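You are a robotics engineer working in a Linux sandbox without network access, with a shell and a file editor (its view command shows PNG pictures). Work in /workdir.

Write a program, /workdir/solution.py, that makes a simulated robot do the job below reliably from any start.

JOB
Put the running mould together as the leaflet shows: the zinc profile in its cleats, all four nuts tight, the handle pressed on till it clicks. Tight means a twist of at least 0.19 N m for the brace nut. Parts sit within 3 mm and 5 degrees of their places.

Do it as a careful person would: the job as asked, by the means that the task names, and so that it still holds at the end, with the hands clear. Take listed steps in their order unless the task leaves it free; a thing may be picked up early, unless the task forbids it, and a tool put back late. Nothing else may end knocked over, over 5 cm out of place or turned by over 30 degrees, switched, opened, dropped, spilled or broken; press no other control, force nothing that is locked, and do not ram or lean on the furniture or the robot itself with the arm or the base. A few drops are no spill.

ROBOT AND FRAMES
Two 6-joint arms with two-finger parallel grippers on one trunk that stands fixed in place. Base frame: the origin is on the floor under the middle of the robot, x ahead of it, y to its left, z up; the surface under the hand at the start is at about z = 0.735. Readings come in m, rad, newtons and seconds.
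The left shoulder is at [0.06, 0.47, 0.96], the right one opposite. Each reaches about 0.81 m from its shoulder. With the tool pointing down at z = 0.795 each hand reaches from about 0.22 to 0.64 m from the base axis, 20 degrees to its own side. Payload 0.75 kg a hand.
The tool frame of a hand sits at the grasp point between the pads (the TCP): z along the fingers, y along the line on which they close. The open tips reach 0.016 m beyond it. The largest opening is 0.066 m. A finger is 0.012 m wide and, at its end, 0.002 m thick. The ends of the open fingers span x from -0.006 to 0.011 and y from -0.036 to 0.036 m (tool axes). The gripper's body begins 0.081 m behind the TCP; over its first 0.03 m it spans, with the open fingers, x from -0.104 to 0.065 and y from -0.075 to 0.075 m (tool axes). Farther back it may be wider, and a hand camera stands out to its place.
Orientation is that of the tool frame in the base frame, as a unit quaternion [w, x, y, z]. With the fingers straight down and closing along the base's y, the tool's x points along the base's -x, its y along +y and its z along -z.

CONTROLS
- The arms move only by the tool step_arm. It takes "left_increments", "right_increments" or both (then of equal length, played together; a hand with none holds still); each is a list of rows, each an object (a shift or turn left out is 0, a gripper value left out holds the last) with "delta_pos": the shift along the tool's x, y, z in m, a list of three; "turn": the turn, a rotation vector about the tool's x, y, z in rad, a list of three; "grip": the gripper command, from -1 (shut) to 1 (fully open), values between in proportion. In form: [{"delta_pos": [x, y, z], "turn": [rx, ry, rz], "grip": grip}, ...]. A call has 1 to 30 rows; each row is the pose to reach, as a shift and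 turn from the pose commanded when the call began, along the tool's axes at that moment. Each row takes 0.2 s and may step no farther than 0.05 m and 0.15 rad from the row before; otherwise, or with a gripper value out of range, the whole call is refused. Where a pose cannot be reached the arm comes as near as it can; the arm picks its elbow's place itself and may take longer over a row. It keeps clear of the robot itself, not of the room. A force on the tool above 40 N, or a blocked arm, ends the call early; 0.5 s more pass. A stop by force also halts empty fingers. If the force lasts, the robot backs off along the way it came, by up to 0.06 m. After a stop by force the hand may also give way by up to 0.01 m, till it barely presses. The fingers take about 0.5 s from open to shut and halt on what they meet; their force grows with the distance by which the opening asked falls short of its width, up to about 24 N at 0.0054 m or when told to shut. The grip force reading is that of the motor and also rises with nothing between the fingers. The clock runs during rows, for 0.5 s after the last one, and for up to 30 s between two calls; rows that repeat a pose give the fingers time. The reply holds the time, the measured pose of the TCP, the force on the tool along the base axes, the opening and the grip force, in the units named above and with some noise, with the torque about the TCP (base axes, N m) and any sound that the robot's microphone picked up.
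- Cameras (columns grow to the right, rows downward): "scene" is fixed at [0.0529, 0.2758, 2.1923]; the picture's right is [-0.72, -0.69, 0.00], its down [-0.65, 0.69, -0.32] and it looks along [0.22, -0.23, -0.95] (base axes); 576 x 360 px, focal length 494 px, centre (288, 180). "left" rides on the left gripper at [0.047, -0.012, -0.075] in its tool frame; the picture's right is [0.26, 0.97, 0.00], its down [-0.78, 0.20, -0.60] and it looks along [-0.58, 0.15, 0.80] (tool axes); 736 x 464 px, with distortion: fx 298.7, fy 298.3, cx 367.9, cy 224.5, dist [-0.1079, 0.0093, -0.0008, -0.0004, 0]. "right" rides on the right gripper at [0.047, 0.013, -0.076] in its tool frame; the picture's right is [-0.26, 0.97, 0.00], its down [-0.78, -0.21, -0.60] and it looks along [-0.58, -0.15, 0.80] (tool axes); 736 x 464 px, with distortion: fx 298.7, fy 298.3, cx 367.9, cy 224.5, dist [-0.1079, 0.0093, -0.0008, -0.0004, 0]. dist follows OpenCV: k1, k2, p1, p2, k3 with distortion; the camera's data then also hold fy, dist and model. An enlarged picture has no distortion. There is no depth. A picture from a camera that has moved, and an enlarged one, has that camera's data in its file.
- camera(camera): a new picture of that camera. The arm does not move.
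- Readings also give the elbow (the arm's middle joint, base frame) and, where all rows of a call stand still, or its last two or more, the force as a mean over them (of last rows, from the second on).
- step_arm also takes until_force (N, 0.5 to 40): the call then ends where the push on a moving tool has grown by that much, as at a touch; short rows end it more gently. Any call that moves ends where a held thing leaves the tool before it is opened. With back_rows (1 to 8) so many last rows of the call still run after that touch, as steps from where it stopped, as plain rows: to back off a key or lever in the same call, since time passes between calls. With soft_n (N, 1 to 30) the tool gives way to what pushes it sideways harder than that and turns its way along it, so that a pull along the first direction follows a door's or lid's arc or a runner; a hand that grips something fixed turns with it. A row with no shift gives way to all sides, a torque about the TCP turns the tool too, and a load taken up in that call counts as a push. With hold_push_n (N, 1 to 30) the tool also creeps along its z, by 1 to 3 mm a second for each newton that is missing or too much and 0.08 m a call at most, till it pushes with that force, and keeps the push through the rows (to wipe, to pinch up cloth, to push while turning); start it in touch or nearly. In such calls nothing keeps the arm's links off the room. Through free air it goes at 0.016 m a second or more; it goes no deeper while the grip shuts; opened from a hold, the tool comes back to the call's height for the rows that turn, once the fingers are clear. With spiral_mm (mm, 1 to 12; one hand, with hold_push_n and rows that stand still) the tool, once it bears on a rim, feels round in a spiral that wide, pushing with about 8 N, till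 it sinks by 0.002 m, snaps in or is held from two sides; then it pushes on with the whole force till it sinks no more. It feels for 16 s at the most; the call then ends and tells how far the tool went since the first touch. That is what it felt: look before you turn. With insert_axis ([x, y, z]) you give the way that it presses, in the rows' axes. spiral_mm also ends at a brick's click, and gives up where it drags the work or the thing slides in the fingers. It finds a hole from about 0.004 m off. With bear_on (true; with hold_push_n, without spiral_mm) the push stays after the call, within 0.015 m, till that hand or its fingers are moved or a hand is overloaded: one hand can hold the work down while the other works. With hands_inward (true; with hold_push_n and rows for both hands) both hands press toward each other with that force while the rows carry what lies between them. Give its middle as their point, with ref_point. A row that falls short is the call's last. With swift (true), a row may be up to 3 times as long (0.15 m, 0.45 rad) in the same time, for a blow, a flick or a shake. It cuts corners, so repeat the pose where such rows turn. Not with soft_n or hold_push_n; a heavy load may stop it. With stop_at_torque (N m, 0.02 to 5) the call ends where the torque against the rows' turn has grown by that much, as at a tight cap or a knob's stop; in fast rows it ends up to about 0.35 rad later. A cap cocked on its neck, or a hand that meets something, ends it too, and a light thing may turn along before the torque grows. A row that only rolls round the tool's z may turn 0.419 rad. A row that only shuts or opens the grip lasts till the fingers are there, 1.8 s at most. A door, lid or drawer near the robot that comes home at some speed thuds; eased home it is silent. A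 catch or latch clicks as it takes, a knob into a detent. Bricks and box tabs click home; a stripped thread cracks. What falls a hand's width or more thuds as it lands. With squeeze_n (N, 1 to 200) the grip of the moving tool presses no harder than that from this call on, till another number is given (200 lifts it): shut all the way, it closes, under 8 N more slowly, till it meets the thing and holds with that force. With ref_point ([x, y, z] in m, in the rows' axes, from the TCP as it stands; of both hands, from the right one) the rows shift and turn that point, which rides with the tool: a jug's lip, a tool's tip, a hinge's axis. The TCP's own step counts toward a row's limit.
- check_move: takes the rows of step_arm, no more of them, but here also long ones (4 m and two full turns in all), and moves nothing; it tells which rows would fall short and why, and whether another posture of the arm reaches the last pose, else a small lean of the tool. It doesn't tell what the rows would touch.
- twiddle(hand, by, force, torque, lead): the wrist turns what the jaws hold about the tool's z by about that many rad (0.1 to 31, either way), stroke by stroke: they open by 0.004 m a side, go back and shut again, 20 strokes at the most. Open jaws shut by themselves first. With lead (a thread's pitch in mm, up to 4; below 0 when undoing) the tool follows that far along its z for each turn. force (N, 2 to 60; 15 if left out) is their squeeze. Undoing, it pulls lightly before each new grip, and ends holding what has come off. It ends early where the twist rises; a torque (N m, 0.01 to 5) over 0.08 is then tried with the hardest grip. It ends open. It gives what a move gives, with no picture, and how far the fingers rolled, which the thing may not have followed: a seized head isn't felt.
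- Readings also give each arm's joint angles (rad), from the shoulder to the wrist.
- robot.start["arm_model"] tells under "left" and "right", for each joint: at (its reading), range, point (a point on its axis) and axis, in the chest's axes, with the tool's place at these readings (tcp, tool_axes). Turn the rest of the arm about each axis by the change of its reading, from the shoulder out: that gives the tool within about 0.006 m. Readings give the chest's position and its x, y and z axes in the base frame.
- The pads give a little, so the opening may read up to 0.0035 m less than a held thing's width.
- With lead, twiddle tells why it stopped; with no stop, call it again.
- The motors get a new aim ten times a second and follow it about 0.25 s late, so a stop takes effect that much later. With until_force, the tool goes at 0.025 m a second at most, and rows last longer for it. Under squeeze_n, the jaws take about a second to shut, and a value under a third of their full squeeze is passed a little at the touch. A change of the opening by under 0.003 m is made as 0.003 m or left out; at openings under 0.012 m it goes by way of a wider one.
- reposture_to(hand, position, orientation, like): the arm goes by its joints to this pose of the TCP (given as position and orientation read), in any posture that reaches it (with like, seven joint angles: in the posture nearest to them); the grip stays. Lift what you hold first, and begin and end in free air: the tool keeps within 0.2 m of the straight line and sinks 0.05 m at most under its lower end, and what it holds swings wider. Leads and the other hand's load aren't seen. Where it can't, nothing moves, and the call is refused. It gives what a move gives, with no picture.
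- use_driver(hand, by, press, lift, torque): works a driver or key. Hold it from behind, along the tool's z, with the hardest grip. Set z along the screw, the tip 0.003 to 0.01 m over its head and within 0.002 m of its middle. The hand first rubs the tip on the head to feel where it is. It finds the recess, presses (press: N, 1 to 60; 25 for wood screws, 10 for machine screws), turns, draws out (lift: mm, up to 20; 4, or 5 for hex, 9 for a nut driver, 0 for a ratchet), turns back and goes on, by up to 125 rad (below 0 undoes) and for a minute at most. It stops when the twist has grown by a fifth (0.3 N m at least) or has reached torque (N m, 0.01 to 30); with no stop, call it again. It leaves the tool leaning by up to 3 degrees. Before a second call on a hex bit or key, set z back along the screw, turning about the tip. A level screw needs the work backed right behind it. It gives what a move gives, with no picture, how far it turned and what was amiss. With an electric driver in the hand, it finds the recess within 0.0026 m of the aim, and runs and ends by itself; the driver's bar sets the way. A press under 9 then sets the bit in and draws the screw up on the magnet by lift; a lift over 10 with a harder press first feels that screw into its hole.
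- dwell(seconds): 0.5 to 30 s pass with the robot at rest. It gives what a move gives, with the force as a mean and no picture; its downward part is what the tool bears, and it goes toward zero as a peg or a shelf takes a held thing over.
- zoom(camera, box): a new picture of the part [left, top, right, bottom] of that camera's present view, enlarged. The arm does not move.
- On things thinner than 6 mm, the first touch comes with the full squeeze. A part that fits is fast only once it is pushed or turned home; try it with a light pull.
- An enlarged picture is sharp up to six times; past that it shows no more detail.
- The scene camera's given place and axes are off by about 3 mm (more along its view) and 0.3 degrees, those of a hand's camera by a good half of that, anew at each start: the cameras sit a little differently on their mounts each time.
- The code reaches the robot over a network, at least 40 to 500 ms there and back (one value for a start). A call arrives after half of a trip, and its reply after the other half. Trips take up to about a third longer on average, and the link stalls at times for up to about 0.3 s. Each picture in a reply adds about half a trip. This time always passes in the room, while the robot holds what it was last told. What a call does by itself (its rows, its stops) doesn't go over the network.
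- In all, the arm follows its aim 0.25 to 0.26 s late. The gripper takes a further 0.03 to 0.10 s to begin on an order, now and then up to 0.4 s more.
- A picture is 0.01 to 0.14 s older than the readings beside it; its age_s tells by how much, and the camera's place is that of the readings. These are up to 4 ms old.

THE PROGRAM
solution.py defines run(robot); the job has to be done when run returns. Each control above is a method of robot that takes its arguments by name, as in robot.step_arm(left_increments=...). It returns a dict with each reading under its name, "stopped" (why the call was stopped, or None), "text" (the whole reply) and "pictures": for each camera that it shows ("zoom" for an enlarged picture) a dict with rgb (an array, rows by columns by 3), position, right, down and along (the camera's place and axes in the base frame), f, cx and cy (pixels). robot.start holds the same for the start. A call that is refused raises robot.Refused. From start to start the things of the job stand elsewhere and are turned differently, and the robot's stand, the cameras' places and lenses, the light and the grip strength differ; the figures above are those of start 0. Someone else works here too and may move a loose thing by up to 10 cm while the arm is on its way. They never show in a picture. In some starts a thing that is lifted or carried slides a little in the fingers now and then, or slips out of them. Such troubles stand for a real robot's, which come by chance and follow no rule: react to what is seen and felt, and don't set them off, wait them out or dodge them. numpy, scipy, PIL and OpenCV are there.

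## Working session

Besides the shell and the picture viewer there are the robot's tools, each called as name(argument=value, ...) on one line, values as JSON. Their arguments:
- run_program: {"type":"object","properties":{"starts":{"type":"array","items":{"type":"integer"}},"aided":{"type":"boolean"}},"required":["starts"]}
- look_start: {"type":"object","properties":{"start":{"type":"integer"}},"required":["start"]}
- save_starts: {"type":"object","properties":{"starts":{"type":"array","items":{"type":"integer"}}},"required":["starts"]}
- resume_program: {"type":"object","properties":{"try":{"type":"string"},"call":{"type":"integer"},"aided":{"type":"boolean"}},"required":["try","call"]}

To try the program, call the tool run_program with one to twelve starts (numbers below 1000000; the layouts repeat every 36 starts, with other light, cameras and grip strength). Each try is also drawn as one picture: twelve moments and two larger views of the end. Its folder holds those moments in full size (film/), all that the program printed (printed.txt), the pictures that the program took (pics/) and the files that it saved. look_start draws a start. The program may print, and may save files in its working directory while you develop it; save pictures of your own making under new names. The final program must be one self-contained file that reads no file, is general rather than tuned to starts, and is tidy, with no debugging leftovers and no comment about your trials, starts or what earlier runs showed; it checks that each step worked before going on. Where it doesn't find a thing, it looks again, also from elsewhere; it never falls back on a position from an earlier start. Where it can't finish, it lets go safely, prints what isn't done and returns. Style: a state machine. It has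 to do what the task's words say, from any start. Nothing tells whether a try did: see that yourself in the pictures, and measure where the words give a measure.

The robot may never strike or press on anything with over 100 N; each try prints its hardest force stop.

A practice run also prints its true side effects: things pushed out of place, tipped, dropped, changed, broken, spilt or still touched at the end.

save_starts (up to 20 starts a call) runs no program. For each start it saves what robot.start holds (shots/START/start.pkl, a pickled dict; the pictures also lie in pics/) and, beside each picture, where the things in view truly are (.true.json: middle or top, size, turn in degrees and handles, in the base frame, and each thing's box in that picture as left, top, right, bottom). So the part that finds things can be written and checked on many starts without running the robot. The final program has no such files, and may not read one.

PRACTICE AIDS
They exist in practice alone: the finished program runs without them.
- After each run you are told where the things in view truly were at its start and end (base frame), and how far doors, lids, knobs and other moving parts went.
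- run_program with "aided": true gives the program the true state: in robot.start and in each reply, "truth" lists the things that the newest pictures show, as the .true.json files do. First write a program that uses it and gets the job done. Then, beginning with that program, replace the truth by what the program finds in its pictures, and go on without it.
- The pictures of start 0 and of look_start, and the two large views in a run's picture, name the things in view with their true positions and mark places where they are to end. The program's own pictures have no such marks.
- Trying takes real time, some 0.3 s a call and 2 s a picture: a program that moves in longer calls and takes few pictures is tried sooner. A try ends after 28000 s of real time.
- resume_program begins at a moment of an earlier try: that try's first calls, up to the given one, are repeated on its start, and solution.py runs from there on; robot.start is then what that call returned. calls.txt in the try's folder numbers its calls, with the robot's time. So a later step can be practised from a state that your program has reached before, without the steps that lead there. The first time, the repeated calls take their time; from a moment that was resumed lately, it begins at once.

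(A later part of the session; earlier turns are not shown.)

```bash
cd /workdir && ls && wc -l src/* && cat build.sh && cat exp/job.py && cat exp/dbg.py
```

```text
build.sh
d1.txt
d2.txt
data.pkl
dev
dry.py
dv.py
ed.py
errfit.py
exp
fing.py
fit0.pkl
geofit.pkl
geofit.py
kfit.py
lg.sh
m.png
mont.py
mv.py
pf.py
pics
recog.pkl
rect.py
rp.py
runs
shapefit.py
shots
sim.py
small.pkl
smoke.py
solution.py
src
src_028
src_030
src_031
src_old3
src_old4
start0
t.py
t2.py
t3.py
tab.py
   100 src/a_base.py
   140 src/b_shapes.py
   177 src/c_picture.py
   211 src/d_scene.py
   272 src/e_arm.py
   152 src/f_space.py
   395 src/g_eyes.py
   523 src/h_plans.py
   420 src/i_hands.py
   267 src/j_job.py
  2657 total
#!/bin/bash
# build.sh [exp files...] : concatenates src/*.py (+ exp/dbg.py + given files) into solution.py
cd /workdir
if [ $# -gt 0 ]; then cat src/*.py exp/dbg.py "$@" > solution.py; else cat src/*.py > solution.py; fi
python -c "import ast;ast.parse(open('solution.py').read())"

def wrap_state(name):
    f = getattr(Job, name)
    def g(self):
        robot = self.rig.robot
        if self.__dict__.get('resume'): return self.__dict__.pop('resume')
        print('== %s call %d t %.0f cpu %.0f' % (name, robot.n, robot.t, time.process_time()))
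        if name in ('choose', 'fit', 'check', 'tighten', 'press', 'search', 'set_down', 'recover', 'inspect'): checkpoint(self, name)
        try: r = f(self)
        except Failed:
            print('   at', robot.n, ' < '.join('%s:%d' % (x.name, x.lineno) for x in traceback.extract_tb(sys.exc_info()[2])[:0:-1])); raise
        p = self.plan
        if name in ('choose', 'pick') and p and r.__name__ in ('pick', 'slide', 'fit', 'set_down'):
            print('   PLAN %s %s by %s cost %.1f from' % (p.purpose, p.part.name, p.arm.side, p.cost), p.part.place / MM, 'tilt %.0f' % (angle_between(p.part.world[:3, 2], Z) / DEG), 'to', p.goal[:3, 3] / MM,
                  'slants %.0f %.0f' % tuple(angle_between((T @ p.grasp)[:3, 2], -Z) / DEG for T in (p.part.world, p.goal)), 'w %.1f' % (p.arm.width / MM))
        if name == 'choose' and p and r.__name__ == 'stand_up': print('   PLAN raise', p.part.name, p.arm.side, '%.1f' % p.cost, p.goal / MM, 'slant %.0f' % (angle_between((p.part.world @ p.grasp)[:3, 2], -Z) / DEG), carry(inv(p.grasp), p.goal) / MM)
        if name == 'stand_up': print('   hangs', p.part.centre / MM, 'tilt %.0f' % (angle_between(p.part.world[:3, 2], Z) / DEG), 'w %.1f' % (p.arm.width / MM))
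        if name in ('survey', 'search'):
            for part in self.scene.parts: print('   ', part.name, part.known and part.centre / MM, 'tilt %.0f' % (angle_between(part.world[:3, 2], Z) / DEG))
        return r
    g.__name__ = name; setattr(Job, name, g)
for name in 'survey search choose pick stand_up set_down slide fit check tighten press tick inspect recover give_up'.split(): wrap_state(name)
def wrap(cls, name, after):
    f = getattr(cls, name)
    def g(self, *a, **k):
        r = f(self, *a, **k); after(self, r, sys._getframe(1).f_code.co_name); return r
    setattr(cls, name, g)
wrap(Fitting, 'watch', lambda s, r, by: print('   %-8s' % by, s.arm.rig.robot.n, s.misses().ravel() / MM, 'turn', offset(s.home, s.part.world)[3:] / DEG, 'q3 %.2f' % s.arm.q[2], 'f', s.arm.force))
wrap(Fitting, 'rest', lambda s, r, by: print('   rest', r is not None, s.misses().ravel() / MM, 'turn', offset(s.home, s.part.world)[3:] / DEG))
wrap(Fitting, 'shows_seated', lambda s, r, by: r or print('   NOTSEATED', s.arm.rig.robot.n))
wrap(Tightening, 'observe', lambda s, r, by: print('   nut', s.arm.rig.robot.n, s.fitting.misses().ravel() / MM, 'slipper', s.hands.slipper.place / MM, '%.1f' % (heading(s.hands.slipper.world) / DEG)))
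wrap(Tightening, 'snug', lambda s, r, by: print('   snug', s.is_tight(), 'turned %.1f firm %.2f' % (s.fitting.turned, s.firm_for), 'w %.1f' % (s.arm.width / MM), ' '.join('%.0f' % (100 * t) for t in s.twists[-32:])))
wrap(Planner, 'upright', lambda s, r, by: print('   upright', r[0].side, r[2] and 'hold w%.0f slant %.0f cost %.1f' % (r[2].width / MM, angle_between(r[2].grasp[:3, 2], -Z) / DEG, r[2].cost)))
wrap(Hands, 'close_on', lambda s, r, by: print('   closed', by, s.rig.robot.n, ' '.join('%.1f' % (a.width / MM) for a in s.rig.arms)))
wrap(Eyes, 'has_colour', lambda s, r, by: r or print('   NOCOLOUR', s.rig.robot.n))
wrap(Hands, 'press', lambda s, r, by: print('   pressed, clicks', s.rig.clicks))
wrap(Arm, 'settle', lambda s, r, by: r > 1.5 * MM and print('   [%d] UNSETTLED' % s.rig.robot.n, by, s.side, '%.1f' % (r / MM), 'f', s.force, 'lag', (s.q - s.aim - SAG) * 1000))
RESUME = None
def run(robot):
    robot = Tap(robot)
    try:
        if RESUME:
            path = '/workdir/runs/%s.pkl' % RESUME; n, state = os.path.basename(path)[2:-4].split('_', 1)
            job = restore(robot, path); robot.n = int(n); job.resume = getattr(job, state); job.run()
        else: Job(robot).run()
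    except Exception:
        print('CRASH', traceback.format_exc()[-700:])
    import resource; print('END call %d t %.0f cpu %.0f mem %d' % (robot.n, robot.t, time.process_time(), resource.getrusage(0).ru_maxrss / 1000))

# ======================= development hooks
import pickle, time, os, sys, copy, builtins, traceback
np.set_printoptions(precision=1, suppress=True, linewidth=190)
_out = []
def print(*a, **k):
    if not _out: _out.append(open('log.txt', 'w'))
    builtins.print(*a, file=_out[0], flush=True)
    if a and isinstance(a[0], str) and a[0].startswith(('Setback', 'Not ', 'There is', 'The running', 'CRASH')) and not (a[0].startswith('Not done') and ND): builtins.print(*a)
    if a and isinstance(a[0], str) and a[0].startswith('Not done'): ND.append(1)
ND = []
class Tap:
    def __init__(s, robot):
        s.robot, s.start, s.Refused, s.n, s.truth, s.places = robot, robot.start, robot.Refused, 0, [], []
        s.note(robot.start, True)
    def note(s, o, first=False):
        s.t = o.get('time', getattr(s, 't', 0))
        if 'left_position' in o: s.tools = np.array([o['left_position'], o['right_position']])
        if o.get('truth') and o.get('pictures'):
            s.truth = o['truth']
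            for t in s.truth:
                c = np.array(t['centre'])
                if not any(n == t['name'] and norm(c - p) < .008 for n, p in s.places):
                    s.places.append((t['name'], c))
                    if not first and norm(s.tools - c).min() > .12: print('   [%d] NEWPLACE' % s.n, t['name'], c * 1000, t['yaw'], t['tilt'])
    def __getattr__(s, name):
        def f(**kw):
            try: o = getattr(s.robot, name)(**kw)
            except s.Refused as e:
                print('   [%d] REFUSED %s: %s' % (s.n, name, e)); raise
            s.n += 1; s.note(o)
            if o.get('stopped'): print('   [%d] STOPPED %s: %s' % (s.n, name, o['stopped']))
            extra = [l for l in o.get('text', '').split('\n') if 'sound' in l or 'heard' in l]
            if extra: print('   [%d] SOUND' % s.n, extra)
            return o
        return f
def overlay(pic, scene, name, only=None):
    im = (255 * (pic.rgb[:, :, ::-1] / 255.) ** .75).astype(np.uint8).copy()
    for part in scene.parts:
        if part.known and (only is None or part in only):
            o = scene.outline(pic, [part], 500)
            if len(o):
                f, c = o.match(part.world, 3)
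                for (u, v), ok in zip(o.place(part.world)[0], (np.abs(f) < 1.3) & (c > .5)):
                    im[int(round(v)), int(round(u))] = (0, 255, 0) if ok else (255, 0, 255)
    im = im[::-1, ::-1].copy()
    if name: cv2.imwrite(name, im, [cv2.IMWRITE_JPEG_QUALITY, 90])
    return im
_absorb = Scene.absorb
DRAW = True
_frames = []
def freeze(scene, picture):
    idx = lambda o: None if o is None else scene.members.index(o)
    return dict(cov=scene.covariance.astype(np.float32), n=scene.arms[0].rig.robot.n, side=picture.arm.side,
                nodes=[(idx(m.parent), m.local, getattr(m, 'known', None)) if isinstance(m, Node) else (m.errors, m.q, m.remainder, m.width, m.shoulder, m.lens_place) for m in scene.members],
                pic={k: getattr(picture, k) for k in ('size', 'focal', 'centre', 'lens', 'mount')})
def absorb(self, picture, *a, **k):
    robot = self.arms[0].rig.robot; n = robot.n
    if not _frames: _frames.append(open('frames.pkl', 'wb'))
    pickle.dump(freeze(self, picture), _frames[0]); _frames[0].flush()
    r = _absorb(self, picture, *a, **k)
    print('      pic %d %s f%d' % (n, picture.arm.side[0], picture.focal[0]), ' '.join('%s:%.2f' % (p.name.replace(' ', '')[:4], s) for p, s in r.items() if s is not None))
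    sl = self.named('slipper')
    for t in robot.truth:
        if t['name'] == 'slipper' and sl.known and not sl.held:
            d = (heading(sl.world) / DEG - 90 - t['yaw'] + 90) % 180 - 90
            if abs(d) > 3.5: print('   [%d] YAWOFF %.1f' % (n, d))
    if DRAW: overlay(picture, self, 'o%04d.jpg' % n)
    return r
Scene.absorb = absorb
def make(robot):
    scene = kit_scene(); rig = Rig(robot, scene); space = Space(rig, scene)
    return scene, rig, space, Eyes(rig, scene, space)
def checkpoint(job, state):
    rig = job.rig; robot = rig.robot; rig.robot = None
    class P(pickle.Pickler):
        def persistent_id(s, o):
            if isinstance(o, type) and globals().get(o.__name__) is o and o.__module__ == Scene.__module__: return o.__name__
    for arm in rig.arms: arm.view.blurred = {}
    P(open('cp%d_%s.pkl' % (robot.n, state), 'wb')).dump(job); rig.robot = robot
def restore(robot, path):
    class U(pickle.Unpickler):
        def persistent_load(s, name):
            if name == 'Plan':
                class Q(tuple):
                    def __new__(c, *a): return Plan(*a) if len(a) == len(Plan._fields) else None
                return Q
            return globals()[name]
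    job = U(open(path, 'rb')).load(); job.rig.robot = robot
    job.planner.holding = {}; job.rig.__dict__.setdefault('clicks', 0)
    for k, v in vars(Hands(job.rig, job.scene, job.space, job.eyes)).items(): job.hands.__dict__.setdefault(k, v)
    for p in job.scene.parts: p.__dict__.setdefault("fumbled", 0); p.__dict__.setdefault("askew", False)
    for f in job.done + [job.fitting]:
        if f: f.__dict__.setdefault("doubts", 0)
    for a in job.rig.arms: a.squeeze = UNLIMITED; a.view.__dict__.setdefault('to_known', None)
    fresh = {s.name: s for s in leaflet_steps()}
    for s in job.steps: s.__dict__.update(fresh[s.name].__dict__)
    return job
```

```bash
cd /workdir && cat src/a_base.py src/b_shapes.py src/c_picture.py
```

```text
"""Puts the running mould together with two soft-jointed arms and their hand cameras.

Scene   keeps the pose of every part and the errors of both arms in one Kalman filter, fed by model edges.
Eyes    points the hand cameras and finds the parts.
Planner chooses grasps and paths that are in reach and clear of everything.
Job     is the state machine that goes through the leaflet's steps and checks each of them.
"""
import itertools
from collections import namedtuple

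import cv2
import numpy as np
from scipy.spatial import ConvexHull
from scipy.spatial.transform import Rotation

MM = 1e-3
DEG = np.pi / 180
X, Y, Z = np.eye(3)


class Failed(Exception):
    """A step did not work out."""


# ---------------------------------------------------------------- poses (4 x 4, alone or stacked)

def pose(R=np.eye(3), p=(0, 0, 0)):
    R, p = np.asarray(R, float), np.asarray(p, float)
    T = np.zeros(np.broadcast_shapes(R.shape[:-2], p.shape[:-1]) + (4, 4))
    T[..., :3, :3], T[..., :3, 3], T[..., 3, 3] = R, p, 1
    return T


def shift(p):
    return pose(p=p)


def rotation(vector):
    vector = np.asarray(vector, float)
    return Rotation.from_rotvec(vector.reshape(-1, 3)).as_matrix().reshape(vector.shape + (3,))


def spin(axis, angle):
    return pose(rotation(np.multiply.outer(angle, axis)))


def turn_of(T):
    return Rotation.from_matrix(T[..., :3, :3].reshape(-1, 3, 3)).as_rotvec().reshape(T.shape[:-2] + (3,))


def inv(T):
    R = np.swapaxes(T[..., :3, :3], -1, -2)
    return pose(R, -(R @ T[..., :3, 3:])[..., 0])


def carry(T, points):
    points = np.asarray(points, float)
    moved = points @ np.swapaxes(T[..., :3, :3], -1, -2)
    return moved + (T[..., :3, 3] if points.ndim == 1 else T[..., None, :3, 3])


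def nudged(T, x):
    """T shifted by x[:3] and turned by x[3:] about its own origin, both along the outer axes."""
    return pose(rotation(x[..., 3:]) @ T[..., :3, :3], T[..., :3, 3] + x[..., :3])


def offset(T, goal):
    """The nudge that takes T to the goal."""
    return np.concatenate([goal[..., :3, 3] - T[..., :3, 3], turn_of(goal @ inv(T))], -1)


def norm(v):
    return np.linalg.norm(v, axis=-1)


def unit(v):
    return v / np.maximum(norm(v), 1e-12)[..., None]


def angle_between(a, b):
    return np.arccos(np.clip(np.sum(unit(a) * unit(b), -1), -1, 1))


def levelled(T):
    """T turned about its origin, the shortest way, until its z is vertical."""
    up = Z if T[2, 2] > 0 else -Z
    return nudged(T, np.r_[0, 0, 0, unit(np.cross(T[:3, 2], up)) * angle_between(T[:3, 2], up)])


def heading(T):
    return np.arctan2(T[..., 1, 0], T[..., 0, 0])


def combinations(*values):
    return np.array(list(itertools.product(*values)), float).T


def sigmas(mm, deg):
    return np.r_[np.broadcast_to(mm, 3) * MM, np.broadcast_to(deg, 3) * DEG]


# ---------------------------------------------------------------- shapes (drawn in mm)

COLOURS = {'wood': (205, 165, 108), 'batten': (180, 148, 98), 'board': (88, 80, 73), 'table': (185, 148, 95),
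           'cleat': (150, 82, 42), 'zinc': (125, 125, 122), 'steel': (150, 148, 145), 'brass': (170, 135, 48),
           'red': (165, 40, 32), 'hole': (45, 28, 15), 'black': (30, 28, 24), 'paper': (225, 222, 215)}


class Solid:
    """A convex piece. Its edges are looked for in pictures unless it is only a backdrop."""

    def __init__(self, corners, stuff, backdrop=False):
        self.corners = np.array(corners, float) * MM
        self.stuff, self.backdrop = stuff, backdrop
        hull = ConvexHull(self.corners)
        self.planes = hull.equations[np.unique(hull.equations.round(6), axis=0, return_index=True)[1]]
        ends, faces = [], []
        for i, (triangle, neighbours) in enumerate(zip(hull.simplices, hull.neighbors)):
            for k, j in enumerate(neighbours):
                if j > i and hull.equations[i, :3] @ hull.equations[j, :3] < 1 - 1e-8:
                    ends.append(np.delete(triangle, k))
                    faces.append([hull.equations[i], hull.equations[j]])
        self.ends, self.faces = self.corners[np.array(ends)], np.array(faces)
        self.sharp = angle_between(self.faces[:, 0, :3], self.faces[:, 1, :3]) > 28 * DEG
        self.triangles = self.corners[hull.simplices]
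        self.centre = (self.corners.min(0) + self.corners.max(0)) / 2
        self.radius = norm(self.corners - self.centre).max()

    def hit(self, origin, rays):
        """Distance along each ray to the piece (inf for a miss), and the normal there."""
        slope = rays @ self.planes[:, :3].T
        slope[np.abs(slope) < 1e-12] = 1e-12
        t = -(self.planes[:, :3] @ origin + self.planes[:, 3]) / slope
        entering = np.where(slope < 0, t, -np.inf)
        face = entering.argmax(1)
        enter = entering[np.arange(len(rays)), face]
        met = (enter < np.where(slope > 0, t, np.inf).min(1)) & (enter > 0)
        return np.where(met, enter, np.inf), self.planes[face, :3]


def box(xs, ys, zs, stuff, backdrop=False):
    return Solid(list(itertools.product(xs, ys, zs)), stuff, backdrop)


def lathe(profile, stuff, x=0, y=0, sides=32, backdrop=False):
    angles = np.arange(sides) * 2 * np.pi / sides
    return Solid([(x + r * np.cos(a), y + r * np.sin(a), z) for z, r in profile for a in angles], stuff, backdrop)


def plate(xs, top, undersides, stuff):
    """A plate in convex strips, each given by the (y, z) along its underside."""
    return [Solid([(x, y, z) for x in xs for y, z in under + [(under[0][0], top), (under[-1][0], top)]], stuff)
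            for under in undersides]


def bore(z, outward, radius, x=0):
    return lathe([(z - 0.1 * outward, radius), (z + 0.02 * outward, radius)], 'hole', x, sides=16)


def stud(x, y):
    return lathe([(84, 3), (104.6, 3), (105.6, 2.1)], 'steel', x, y, 16)


def board_shape():
    solids = [box((-179.5, 179.5), (-450, 450), (-9, 0), 'board'),
              box((-193, 600), (-900, 900), (-40, -9), 'table', backdrop=True)]
    solids += [box((10, 119.5), (y - 5, y + 5), (0, 8), 'batten') for y in (250.4, 350.4)]
    solids += [box((4.4 + s * 1.5, 4.4 + s * 9.5), (-370.4, -220.4), (0, 18), 'batten') for s in (-1, 1)]
    solids += [box((89.7 + s * 9.6, 89.7 + s * 17.4), (y - 6, y + 6), (0, 15), 'batten')
               for s in (-1, 1) for y in (-215.4, -420)]
    return solids + [lathe([(0, 3), (12, 3)], 'batten', -50, y, 12, backdrop=True) for y in (280, 360)]


def slipper_shape():
    solids = [box((-125, 125), (-25, 25), (0, 13), 'wood')]
    for s in (-1, 1):
        solids += [box((s * 9.7, s * 125), (-25, 25), (13, 23), 'wood'), stud(s * 100, 0),
                   lathe([(23, 3), (84, 3)], 'batten', s * 100, 0, 16)]
    return solids


def stock_shape():
    solids = plate((-9, 9), 84, [[(42, 0), (27.8, 0), (25.8, 3)], [(25.8, 13.3), (-25.8, 13.3)],
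                                 [(-25.8, 3), (-27.8, 0), (-41.8, 0)], [(-41.8, 51), (-69.5, 51)],
                                 [(-69.5, 51), (-99.8, 26.3), (-130, 25.4)], [(-130, 25.4), (-156.3, 11.6)],
                                 [(-156.3, 0), (-182, 0)]], 'wood')
    solids += [stud(0, -100), stud(0, -158), lathe([(84, 4), (93.8, 4), (96, 2.5)], 'steel', 0, 5.5, 16)]
    for outer, slot, lip in ((-27, -33.5, -39.8), (-173, -166.5, -160.2)):
        solids += [box((-9, -12.2), (outer, slot), (1, 84), 'cleat'), box((-12.2, -16.7), (outer, lip), (1, 81), 'cleat')]
    return solids


def zinc_shape():
    body = plate((-1, 1), 79, [[(-66, 3), (-64, 0), (-52, 0)], [(-52, 2), (-45, 2.3), (-40, 5), (-29, 13.3)],
                               [(-29, 13.3), (-16, 15.3)],
                               [(-16, 11), (-5, 11), (2, 11.8), (9, 13.5), (16, 16.5), (22, 20.5), (26, 25), (32.5, 41)],
                               [(32.5, 41), (53.7, 41)], [(53.7, 0), (64, 0), (66, 3)]], 'zinc')
    return body + [Solid([(x, y, z) for x in (-1, 1) for y, z in ((66, 79), (64.2, 101.6), (39.8, 101.6), (38, 79))], 'zinc')]


def brace_shape(half):
    arc = np.linspace(-np.pi / 2, np.pi / 2, 13)
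    rim = [(s * (half + 11.2 * np.cos(a)), 11.2 * np.sin(a), z) for s in (-1, 1) for a in arc for z in (0, 10)]
    return [Solid(rim, 'wood')] + [bore(z, way, 3.6, s * half) for s in (-1, 1) for z, way in ((10, 1), (0, -1))]


def pillar_shape():
    return [lathe([(0, 11), (60.9, 11)], 'cleat'), bore(60.9, 1, 3.65), bore(0, -1, 3.65)]


def nut_shape():
    return [lathe([(5, 12.75), (16, 12.75)], 'brass'), lathe([(0, 7.9), (5, 7.9)], 'brass'),
            bore(16, 1, 3.35), bore(0, -1, 3.35)]


def handle_shape():
    return [lathe([(0, 10.85), (14, 10.85)], 'red'), lathe([(14, 10.85), (25.2, 15.35), (35.1, 15.35), (41, 10.9)], 'red'),
            bore(0, -1, 4.1)]


def leaflet_shape():
    return [Solid([(x + t, y, z) for x, z in ((0, 0), (140, 262)) for t in (0, 4) for y in (-210, 210)], 'paper')]


def finger_shape(side):
    """One finger, with its pad on the plane y = 0 of the tool's frame."""
    pieces = [[(-3.5, 17, 0, 3), (9, 17, 0, 3), (-17, -58, 2, 21), (-15, -64, 2, 21), (24, -44, 1.5, 21), (0, -25, 1, 18)],
              [(23, -42, 1.5, 23), (30, -49, 1.5, 23), (32, -56, 1.5, 23), (26, -66, 1.5, 23), (-14, -64, 2, 23)],
              [(x, z, 2.5, 24) for x in (-14, 25) for z in (-62, -95)]]
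    return [Solid([(x, side * y, z) for x, z, *ys in piece for y in ys], 'black', True) for piece in pieces]


FINGERS = {side: finger_shape(side) for side in (-1, 1)}
PALM = [box((-40, 40), (-75, 75), (-125, -81), 'black', True), box((-104, -40), (-32, 32), (-128, -81), 'black', True),
        lathe([(-235, 38), (-125, 38)], 'black', sides=12, backdrop=True)]
CAMERA_CASE = box((40, 80), (-40, 40), (-125, -68), 'black', True)
FOREARM = lathe([(-30, 42), (335, 42)], 'black', sides=12, backdrop=True)
TRUNK = ([box((-300, 181), (-610, 610), (800, 837), 'black', True)]  # the plate that the arms stand on, and their feet
         + [lathe([(837, 69), (1010, 69)], 'black', 60, y, 16, True) for y in (-470, 470)], pose())


# ---------------------------------------------------------------- pictures

GAMMA = 1.2


class Picture:
    """A camera's picture with its lens. Its pose rides on the camera's estimate until it is pinned."""

    def __init__(self, data, arm):
        self.rgb, self.arm = np.asarray(data['rgb']), arm
        self.size = np.array(self.rgb.shape[1::-1])
        self.focal = np.array([data['f'], data.get('fy', data['f'])])
        self.centre = np.array([data['cx'], data['cy']]) - 0.5
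        self.lens = np.array(data.get('dist', np.zeros(5)), float)
        u, _, vt = np.linalg.svd(np.array([data['right'], data['down'], data['along']], float).T)
        self.mount = inv(arm.reading @ shift(arm.lens_place)) @ pose(u @ vt, data['position'])
        self.anchor, self.blurred, self.blockers, self.to_known = arm.camera, {}, None, None

    @property
    def pose(self):
        return self.anchor.world @ self.mount

    def pin(self, node):
        """Ties the picture to a thing that stays put, so that it can be used after the arms have moved on."""
        self.blockers = [body for arm in self.arm.scene.arms for body in arm.bodies()]
        self.anchor, self.mount, self.blurred = node, inv(node.world) @ self.pose, {}
        return self

    def pixels(self, points):
        """Pixels of points that are given in the camera's frame."""
        x, y = (points[..., k] / np.maximum(points[..., 2], 1e-4) for k in (0, 1))
        if self.lens.any():
            k1, k2, p1, p2, _ = self.lens
            r2 = np.minimum(x * x + y * y, 4.0)
            gain = 1 + k1 * r2 + k2 * r2 * r2
            x, y = (x * gain + 2 * p1 * x * y + p2 * (r2 + 2 * x * x), y * gain + p1 * (r2 + 2 * y * y) + 2 * p2 * x * y)
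        return np.stack([x, y], -1) * self.focal + self.centre

    def project(self, points):
        return self.pixels(carry(inv(self.pose), points))

    def rays(self, uv):
        uv = np.atleast_2d(np.asarray(uv, float))
        points = np.c_[(uv - self.centre) / self.focal, np.ones(len(uv))]
        for _ in range(12 if self.lens.any() else 0):
            points[:, :2] += (uv - self.pixels(points)) / self.focal
        return unit(points) @ self.pose[:3, :3].T

    def inside(self, uv, margin=3):
        return np.all((uv > margin) & (uv < self.size - 1 - margin), -1)

    def explain(self, edges):
        """Notes the pixels of the edges of known things, so that a search is not misled by them."""
        blank = np.ones(self.size[::-1], np.uint8)
        blank[tuple(np.concatenate(edges).round().astype(int).T[::-1])] = 0
        self.to_known = cv2.distanceTransform(blank, cv2.DIST_L2, 3)

    def novel(self, uv, gap):
        """Whether these pixels lie in the picture, and more than gap from the edges that have been explained."""
        if self.to_known is None:
            return self.inside(uv)
        return self.inside(uv) & (cv2.remap(self.to_known, uv.astype(np.float32), None, cv2.INTER_NEAREST) > gap)

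    def sample(self, uv, blur=0.7):
        """Colours, lifted a little off black, at a two-dimensional array of pixels."""
        if blur not in self.blurred:
            self.blurred[blur] = cv2.GaussianBlur(self.rgb.astype(np.float32), (0, 0), blur) + 12
        return cv2.remap(self.blurred[blur], uv.astype(np.float32), None, cv2.INTER_LINEAR,
                         borderMode=cv2.BORDER_REPLICATE)


def cast(bodies, origin, rays, beyond=0):
    """Distance and expected log colour of the first piece that each ray meets beyond a distance."""
    depth, colour = np.full(len(rays), np.inf), np.zeros((len(rays), 3))
    for solids, T in bodies:
        start, ways = carry(inv(T), origin), rays @ T[:3, :3]
        for solid in solids:
            to = solid.centre - start
            near = np.flatnonzero(to @ to - np.maximum(ways @ to, 0) ** 2 < solid.radius ** 2)
            if len(near):
                t, normal = solid.hit(start, ways[near])
                first = (t < depth[near]) & (t > beyond)
                light = 0.55 + 0.45 * np.maximum(normal[first] @ T[2, :3], -0.5)
                k = near[first]
                depth[k], colour[k] = t[first], np.outer(light, COLOURS[solid.stuff])
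    return depth, np.log(colour + 12)


def tinted(step):
    """A step in log colour, with its hue counting for more than its brightness."""
    return 2.0 * step - 1.3 * step.mean(-1, keepdims=True)


def likeness(step, expected):
    """A colour step's part along the expected one. As light and shade are unsure, reversed brightness counts too."""
    reversed_ = expected - 2 * expected.mean(-1, keepdims=True)
    return np.maximum(np.sum(step * expected, -1), 0.55 * np.sum(step * reversed_, -1))


class Outline:
    """Points on the visible edges of some bodies, in the first one's frame, with the step in colour across each."""

    def __init__(self, picture, bodies, others, most=260):
        self.picture, camera, T = picture, picture.pose, bodies[0][1]
        view, ends = inv(camera) @ T, []
        for solids, frame in bodies:
            eye = inv(frame) @ camera[:, 3]
            for solid in (solid for solid in solids if not solid.backdrop):
                front = solid.faces @ eye > 0
                shown = solid.ends[np.where(solid.sharp, front.any(1), front[:, 0] != front[:, 1])]
                ends.append(carry(inv(T) @ frame, shown.reshape(-1, 3)))
        a, b = np.concatenate(ends).reshape(-1, 2, 3).transpose(1, 0, 2)
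        eye = inv(view)[:, 3]
        count = np.clip(norm(b - a) / norm(eye[:3] - (a + b) / 2) * picture.focal[0] / 3 + 0.7, 1, 600).astype(int)
        edge = np.repeat(np.arange(len(a)), count)
        share = (np.arange(len(edge)) - np.repeat(np.cumsum(count) - count, count) + 0.5) / count[edge]
        self.points, self.along = a[edge] + (b - a)[edge] * share[:, None], unit(b - a)[edge]
        self.step = np.zeros_like(self.points)
        seen = carry(view, self.points)
        self.keep((seen[:, 2] > 0.02) & picture.inside(picture.pixels(seen), 5), (3 if len(bodies) == 1 else 5) * most)
        if len(self):
            uv, across = self.place(T)
            to = carry(T, self.points) - camera[:3, 3]
            rays = np.concatenate([unit(to), picture.rays(uv - 0.8 * across), picture.rays(uv + 0.8 * across)])
            depth, colour = (v.reshape((3, len(self)) + v.shape[1:]) for v in cast(bodies + others, camera[:3, 3], rays))
            self.step = tinted(colour[2] - colour[1])
            self.keep((depth[0] > norm(to) - 0.4 * MM) & (depth[1:].min(0) > norm(to) - 10 * MM)
                      & np.isfinite(depth[1:]).all(0) & (norm(self.step) > 0.12), most)

    def __len__(self):
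        return len(self.points)

    def keep(self, mask, most):
        k = np.flatnonzero(mask)
        if len(k) > most:
            k = k[np.linspace(0, len(k) - 1, most).astype(int)]
        self.points, self.along, self.step = self.points[k], self.along[k], self.step[k]

    def place(self, T):
        """Pixels of the points, and the directions across the edges, for one or many poses of the body."""
        view = inv(self.picture.pose) @ T
        uv = self.picture.pixels(carry(view, self.points))
        tangent = unit(self.picture.pixels(carry(view, self.points + 1e-5 * self.along)) - uv)
        return uv, tangent[..., ::-1] * (-1, 1)

    def scores(self, poses, gap):
        """How well each pose of the body agrees with the picture, looking gap pixels to both sides of the edges."""
        blur, scores = max(0.7, 2 ** np.floor(np.log2(gap / 2))), []
        for first in range(0, len(poses), 1000):
            uv, across = self.place(poses[first:first + 1000])
            step = tinted(np.log(self.picture.sample(uv + gap * across, blur) / self.picture.sample(uv - gap * across, blur)))
            agreement = likeness(step, unit(self.step)) / (norm(step) + 0.25)
            scores.append(np.mean(agreement * self.picture.novel(uv, gap), -1))
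        return np.concatenate(scores)

    def slopes(self, T):
        """Pixels that each point moves across its edge for a nudge of the body."""
        uv, across = self.place(T)
        points = carry(T, self.points)
        g = np.sum((self.picture.project(points + 1e-6 * np.eye(3)[:, None]) - uv) * across, -1).T / 1e-6
        return np.c_[g, np.cross(points - T[:3, 3], g)]

    def match(self, T, reach):
        """How many pixels across its edge each point is seen, and how clearly."""
        uv, across = self.place(T)
        line = self.picture.sample(uv[:, None] + np.arange(-reach - 2, reach + 3)[:, None] * across[:, None])
        line = (line / line.mean(1, keepdims=True)) ** GAMMA / GAMMA
        response = likeness(tinted(line[:, 2:] - line[:, :-2]) / 2, unit(self.step)[:, None])
        steps, middle = np.arange(-reach, reach + 1), response[:, 1:-1]
        peak = (middle >= response[:, :-2]) & (middle >= response[:, 2:])
        k = np.where(peak, np.sqrt(np.maximum(middle, 0)) * np.exp(-0.6 * (steps / reach) ** 2), -1).argmax(1)
        rows = np.arange(len(k))
        a, b, c = (response[rows, k + i] for i in range(3))
        found = steps[k] + np.clip(0.5 * (a - c) / np.minimum(a - 2 * b + c, -1e-9), -0.5, 0.5)
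        return found, np.where(peak[rows, k], np.clip((b - 0.012) / 0.04, 0, 1), 0)
```

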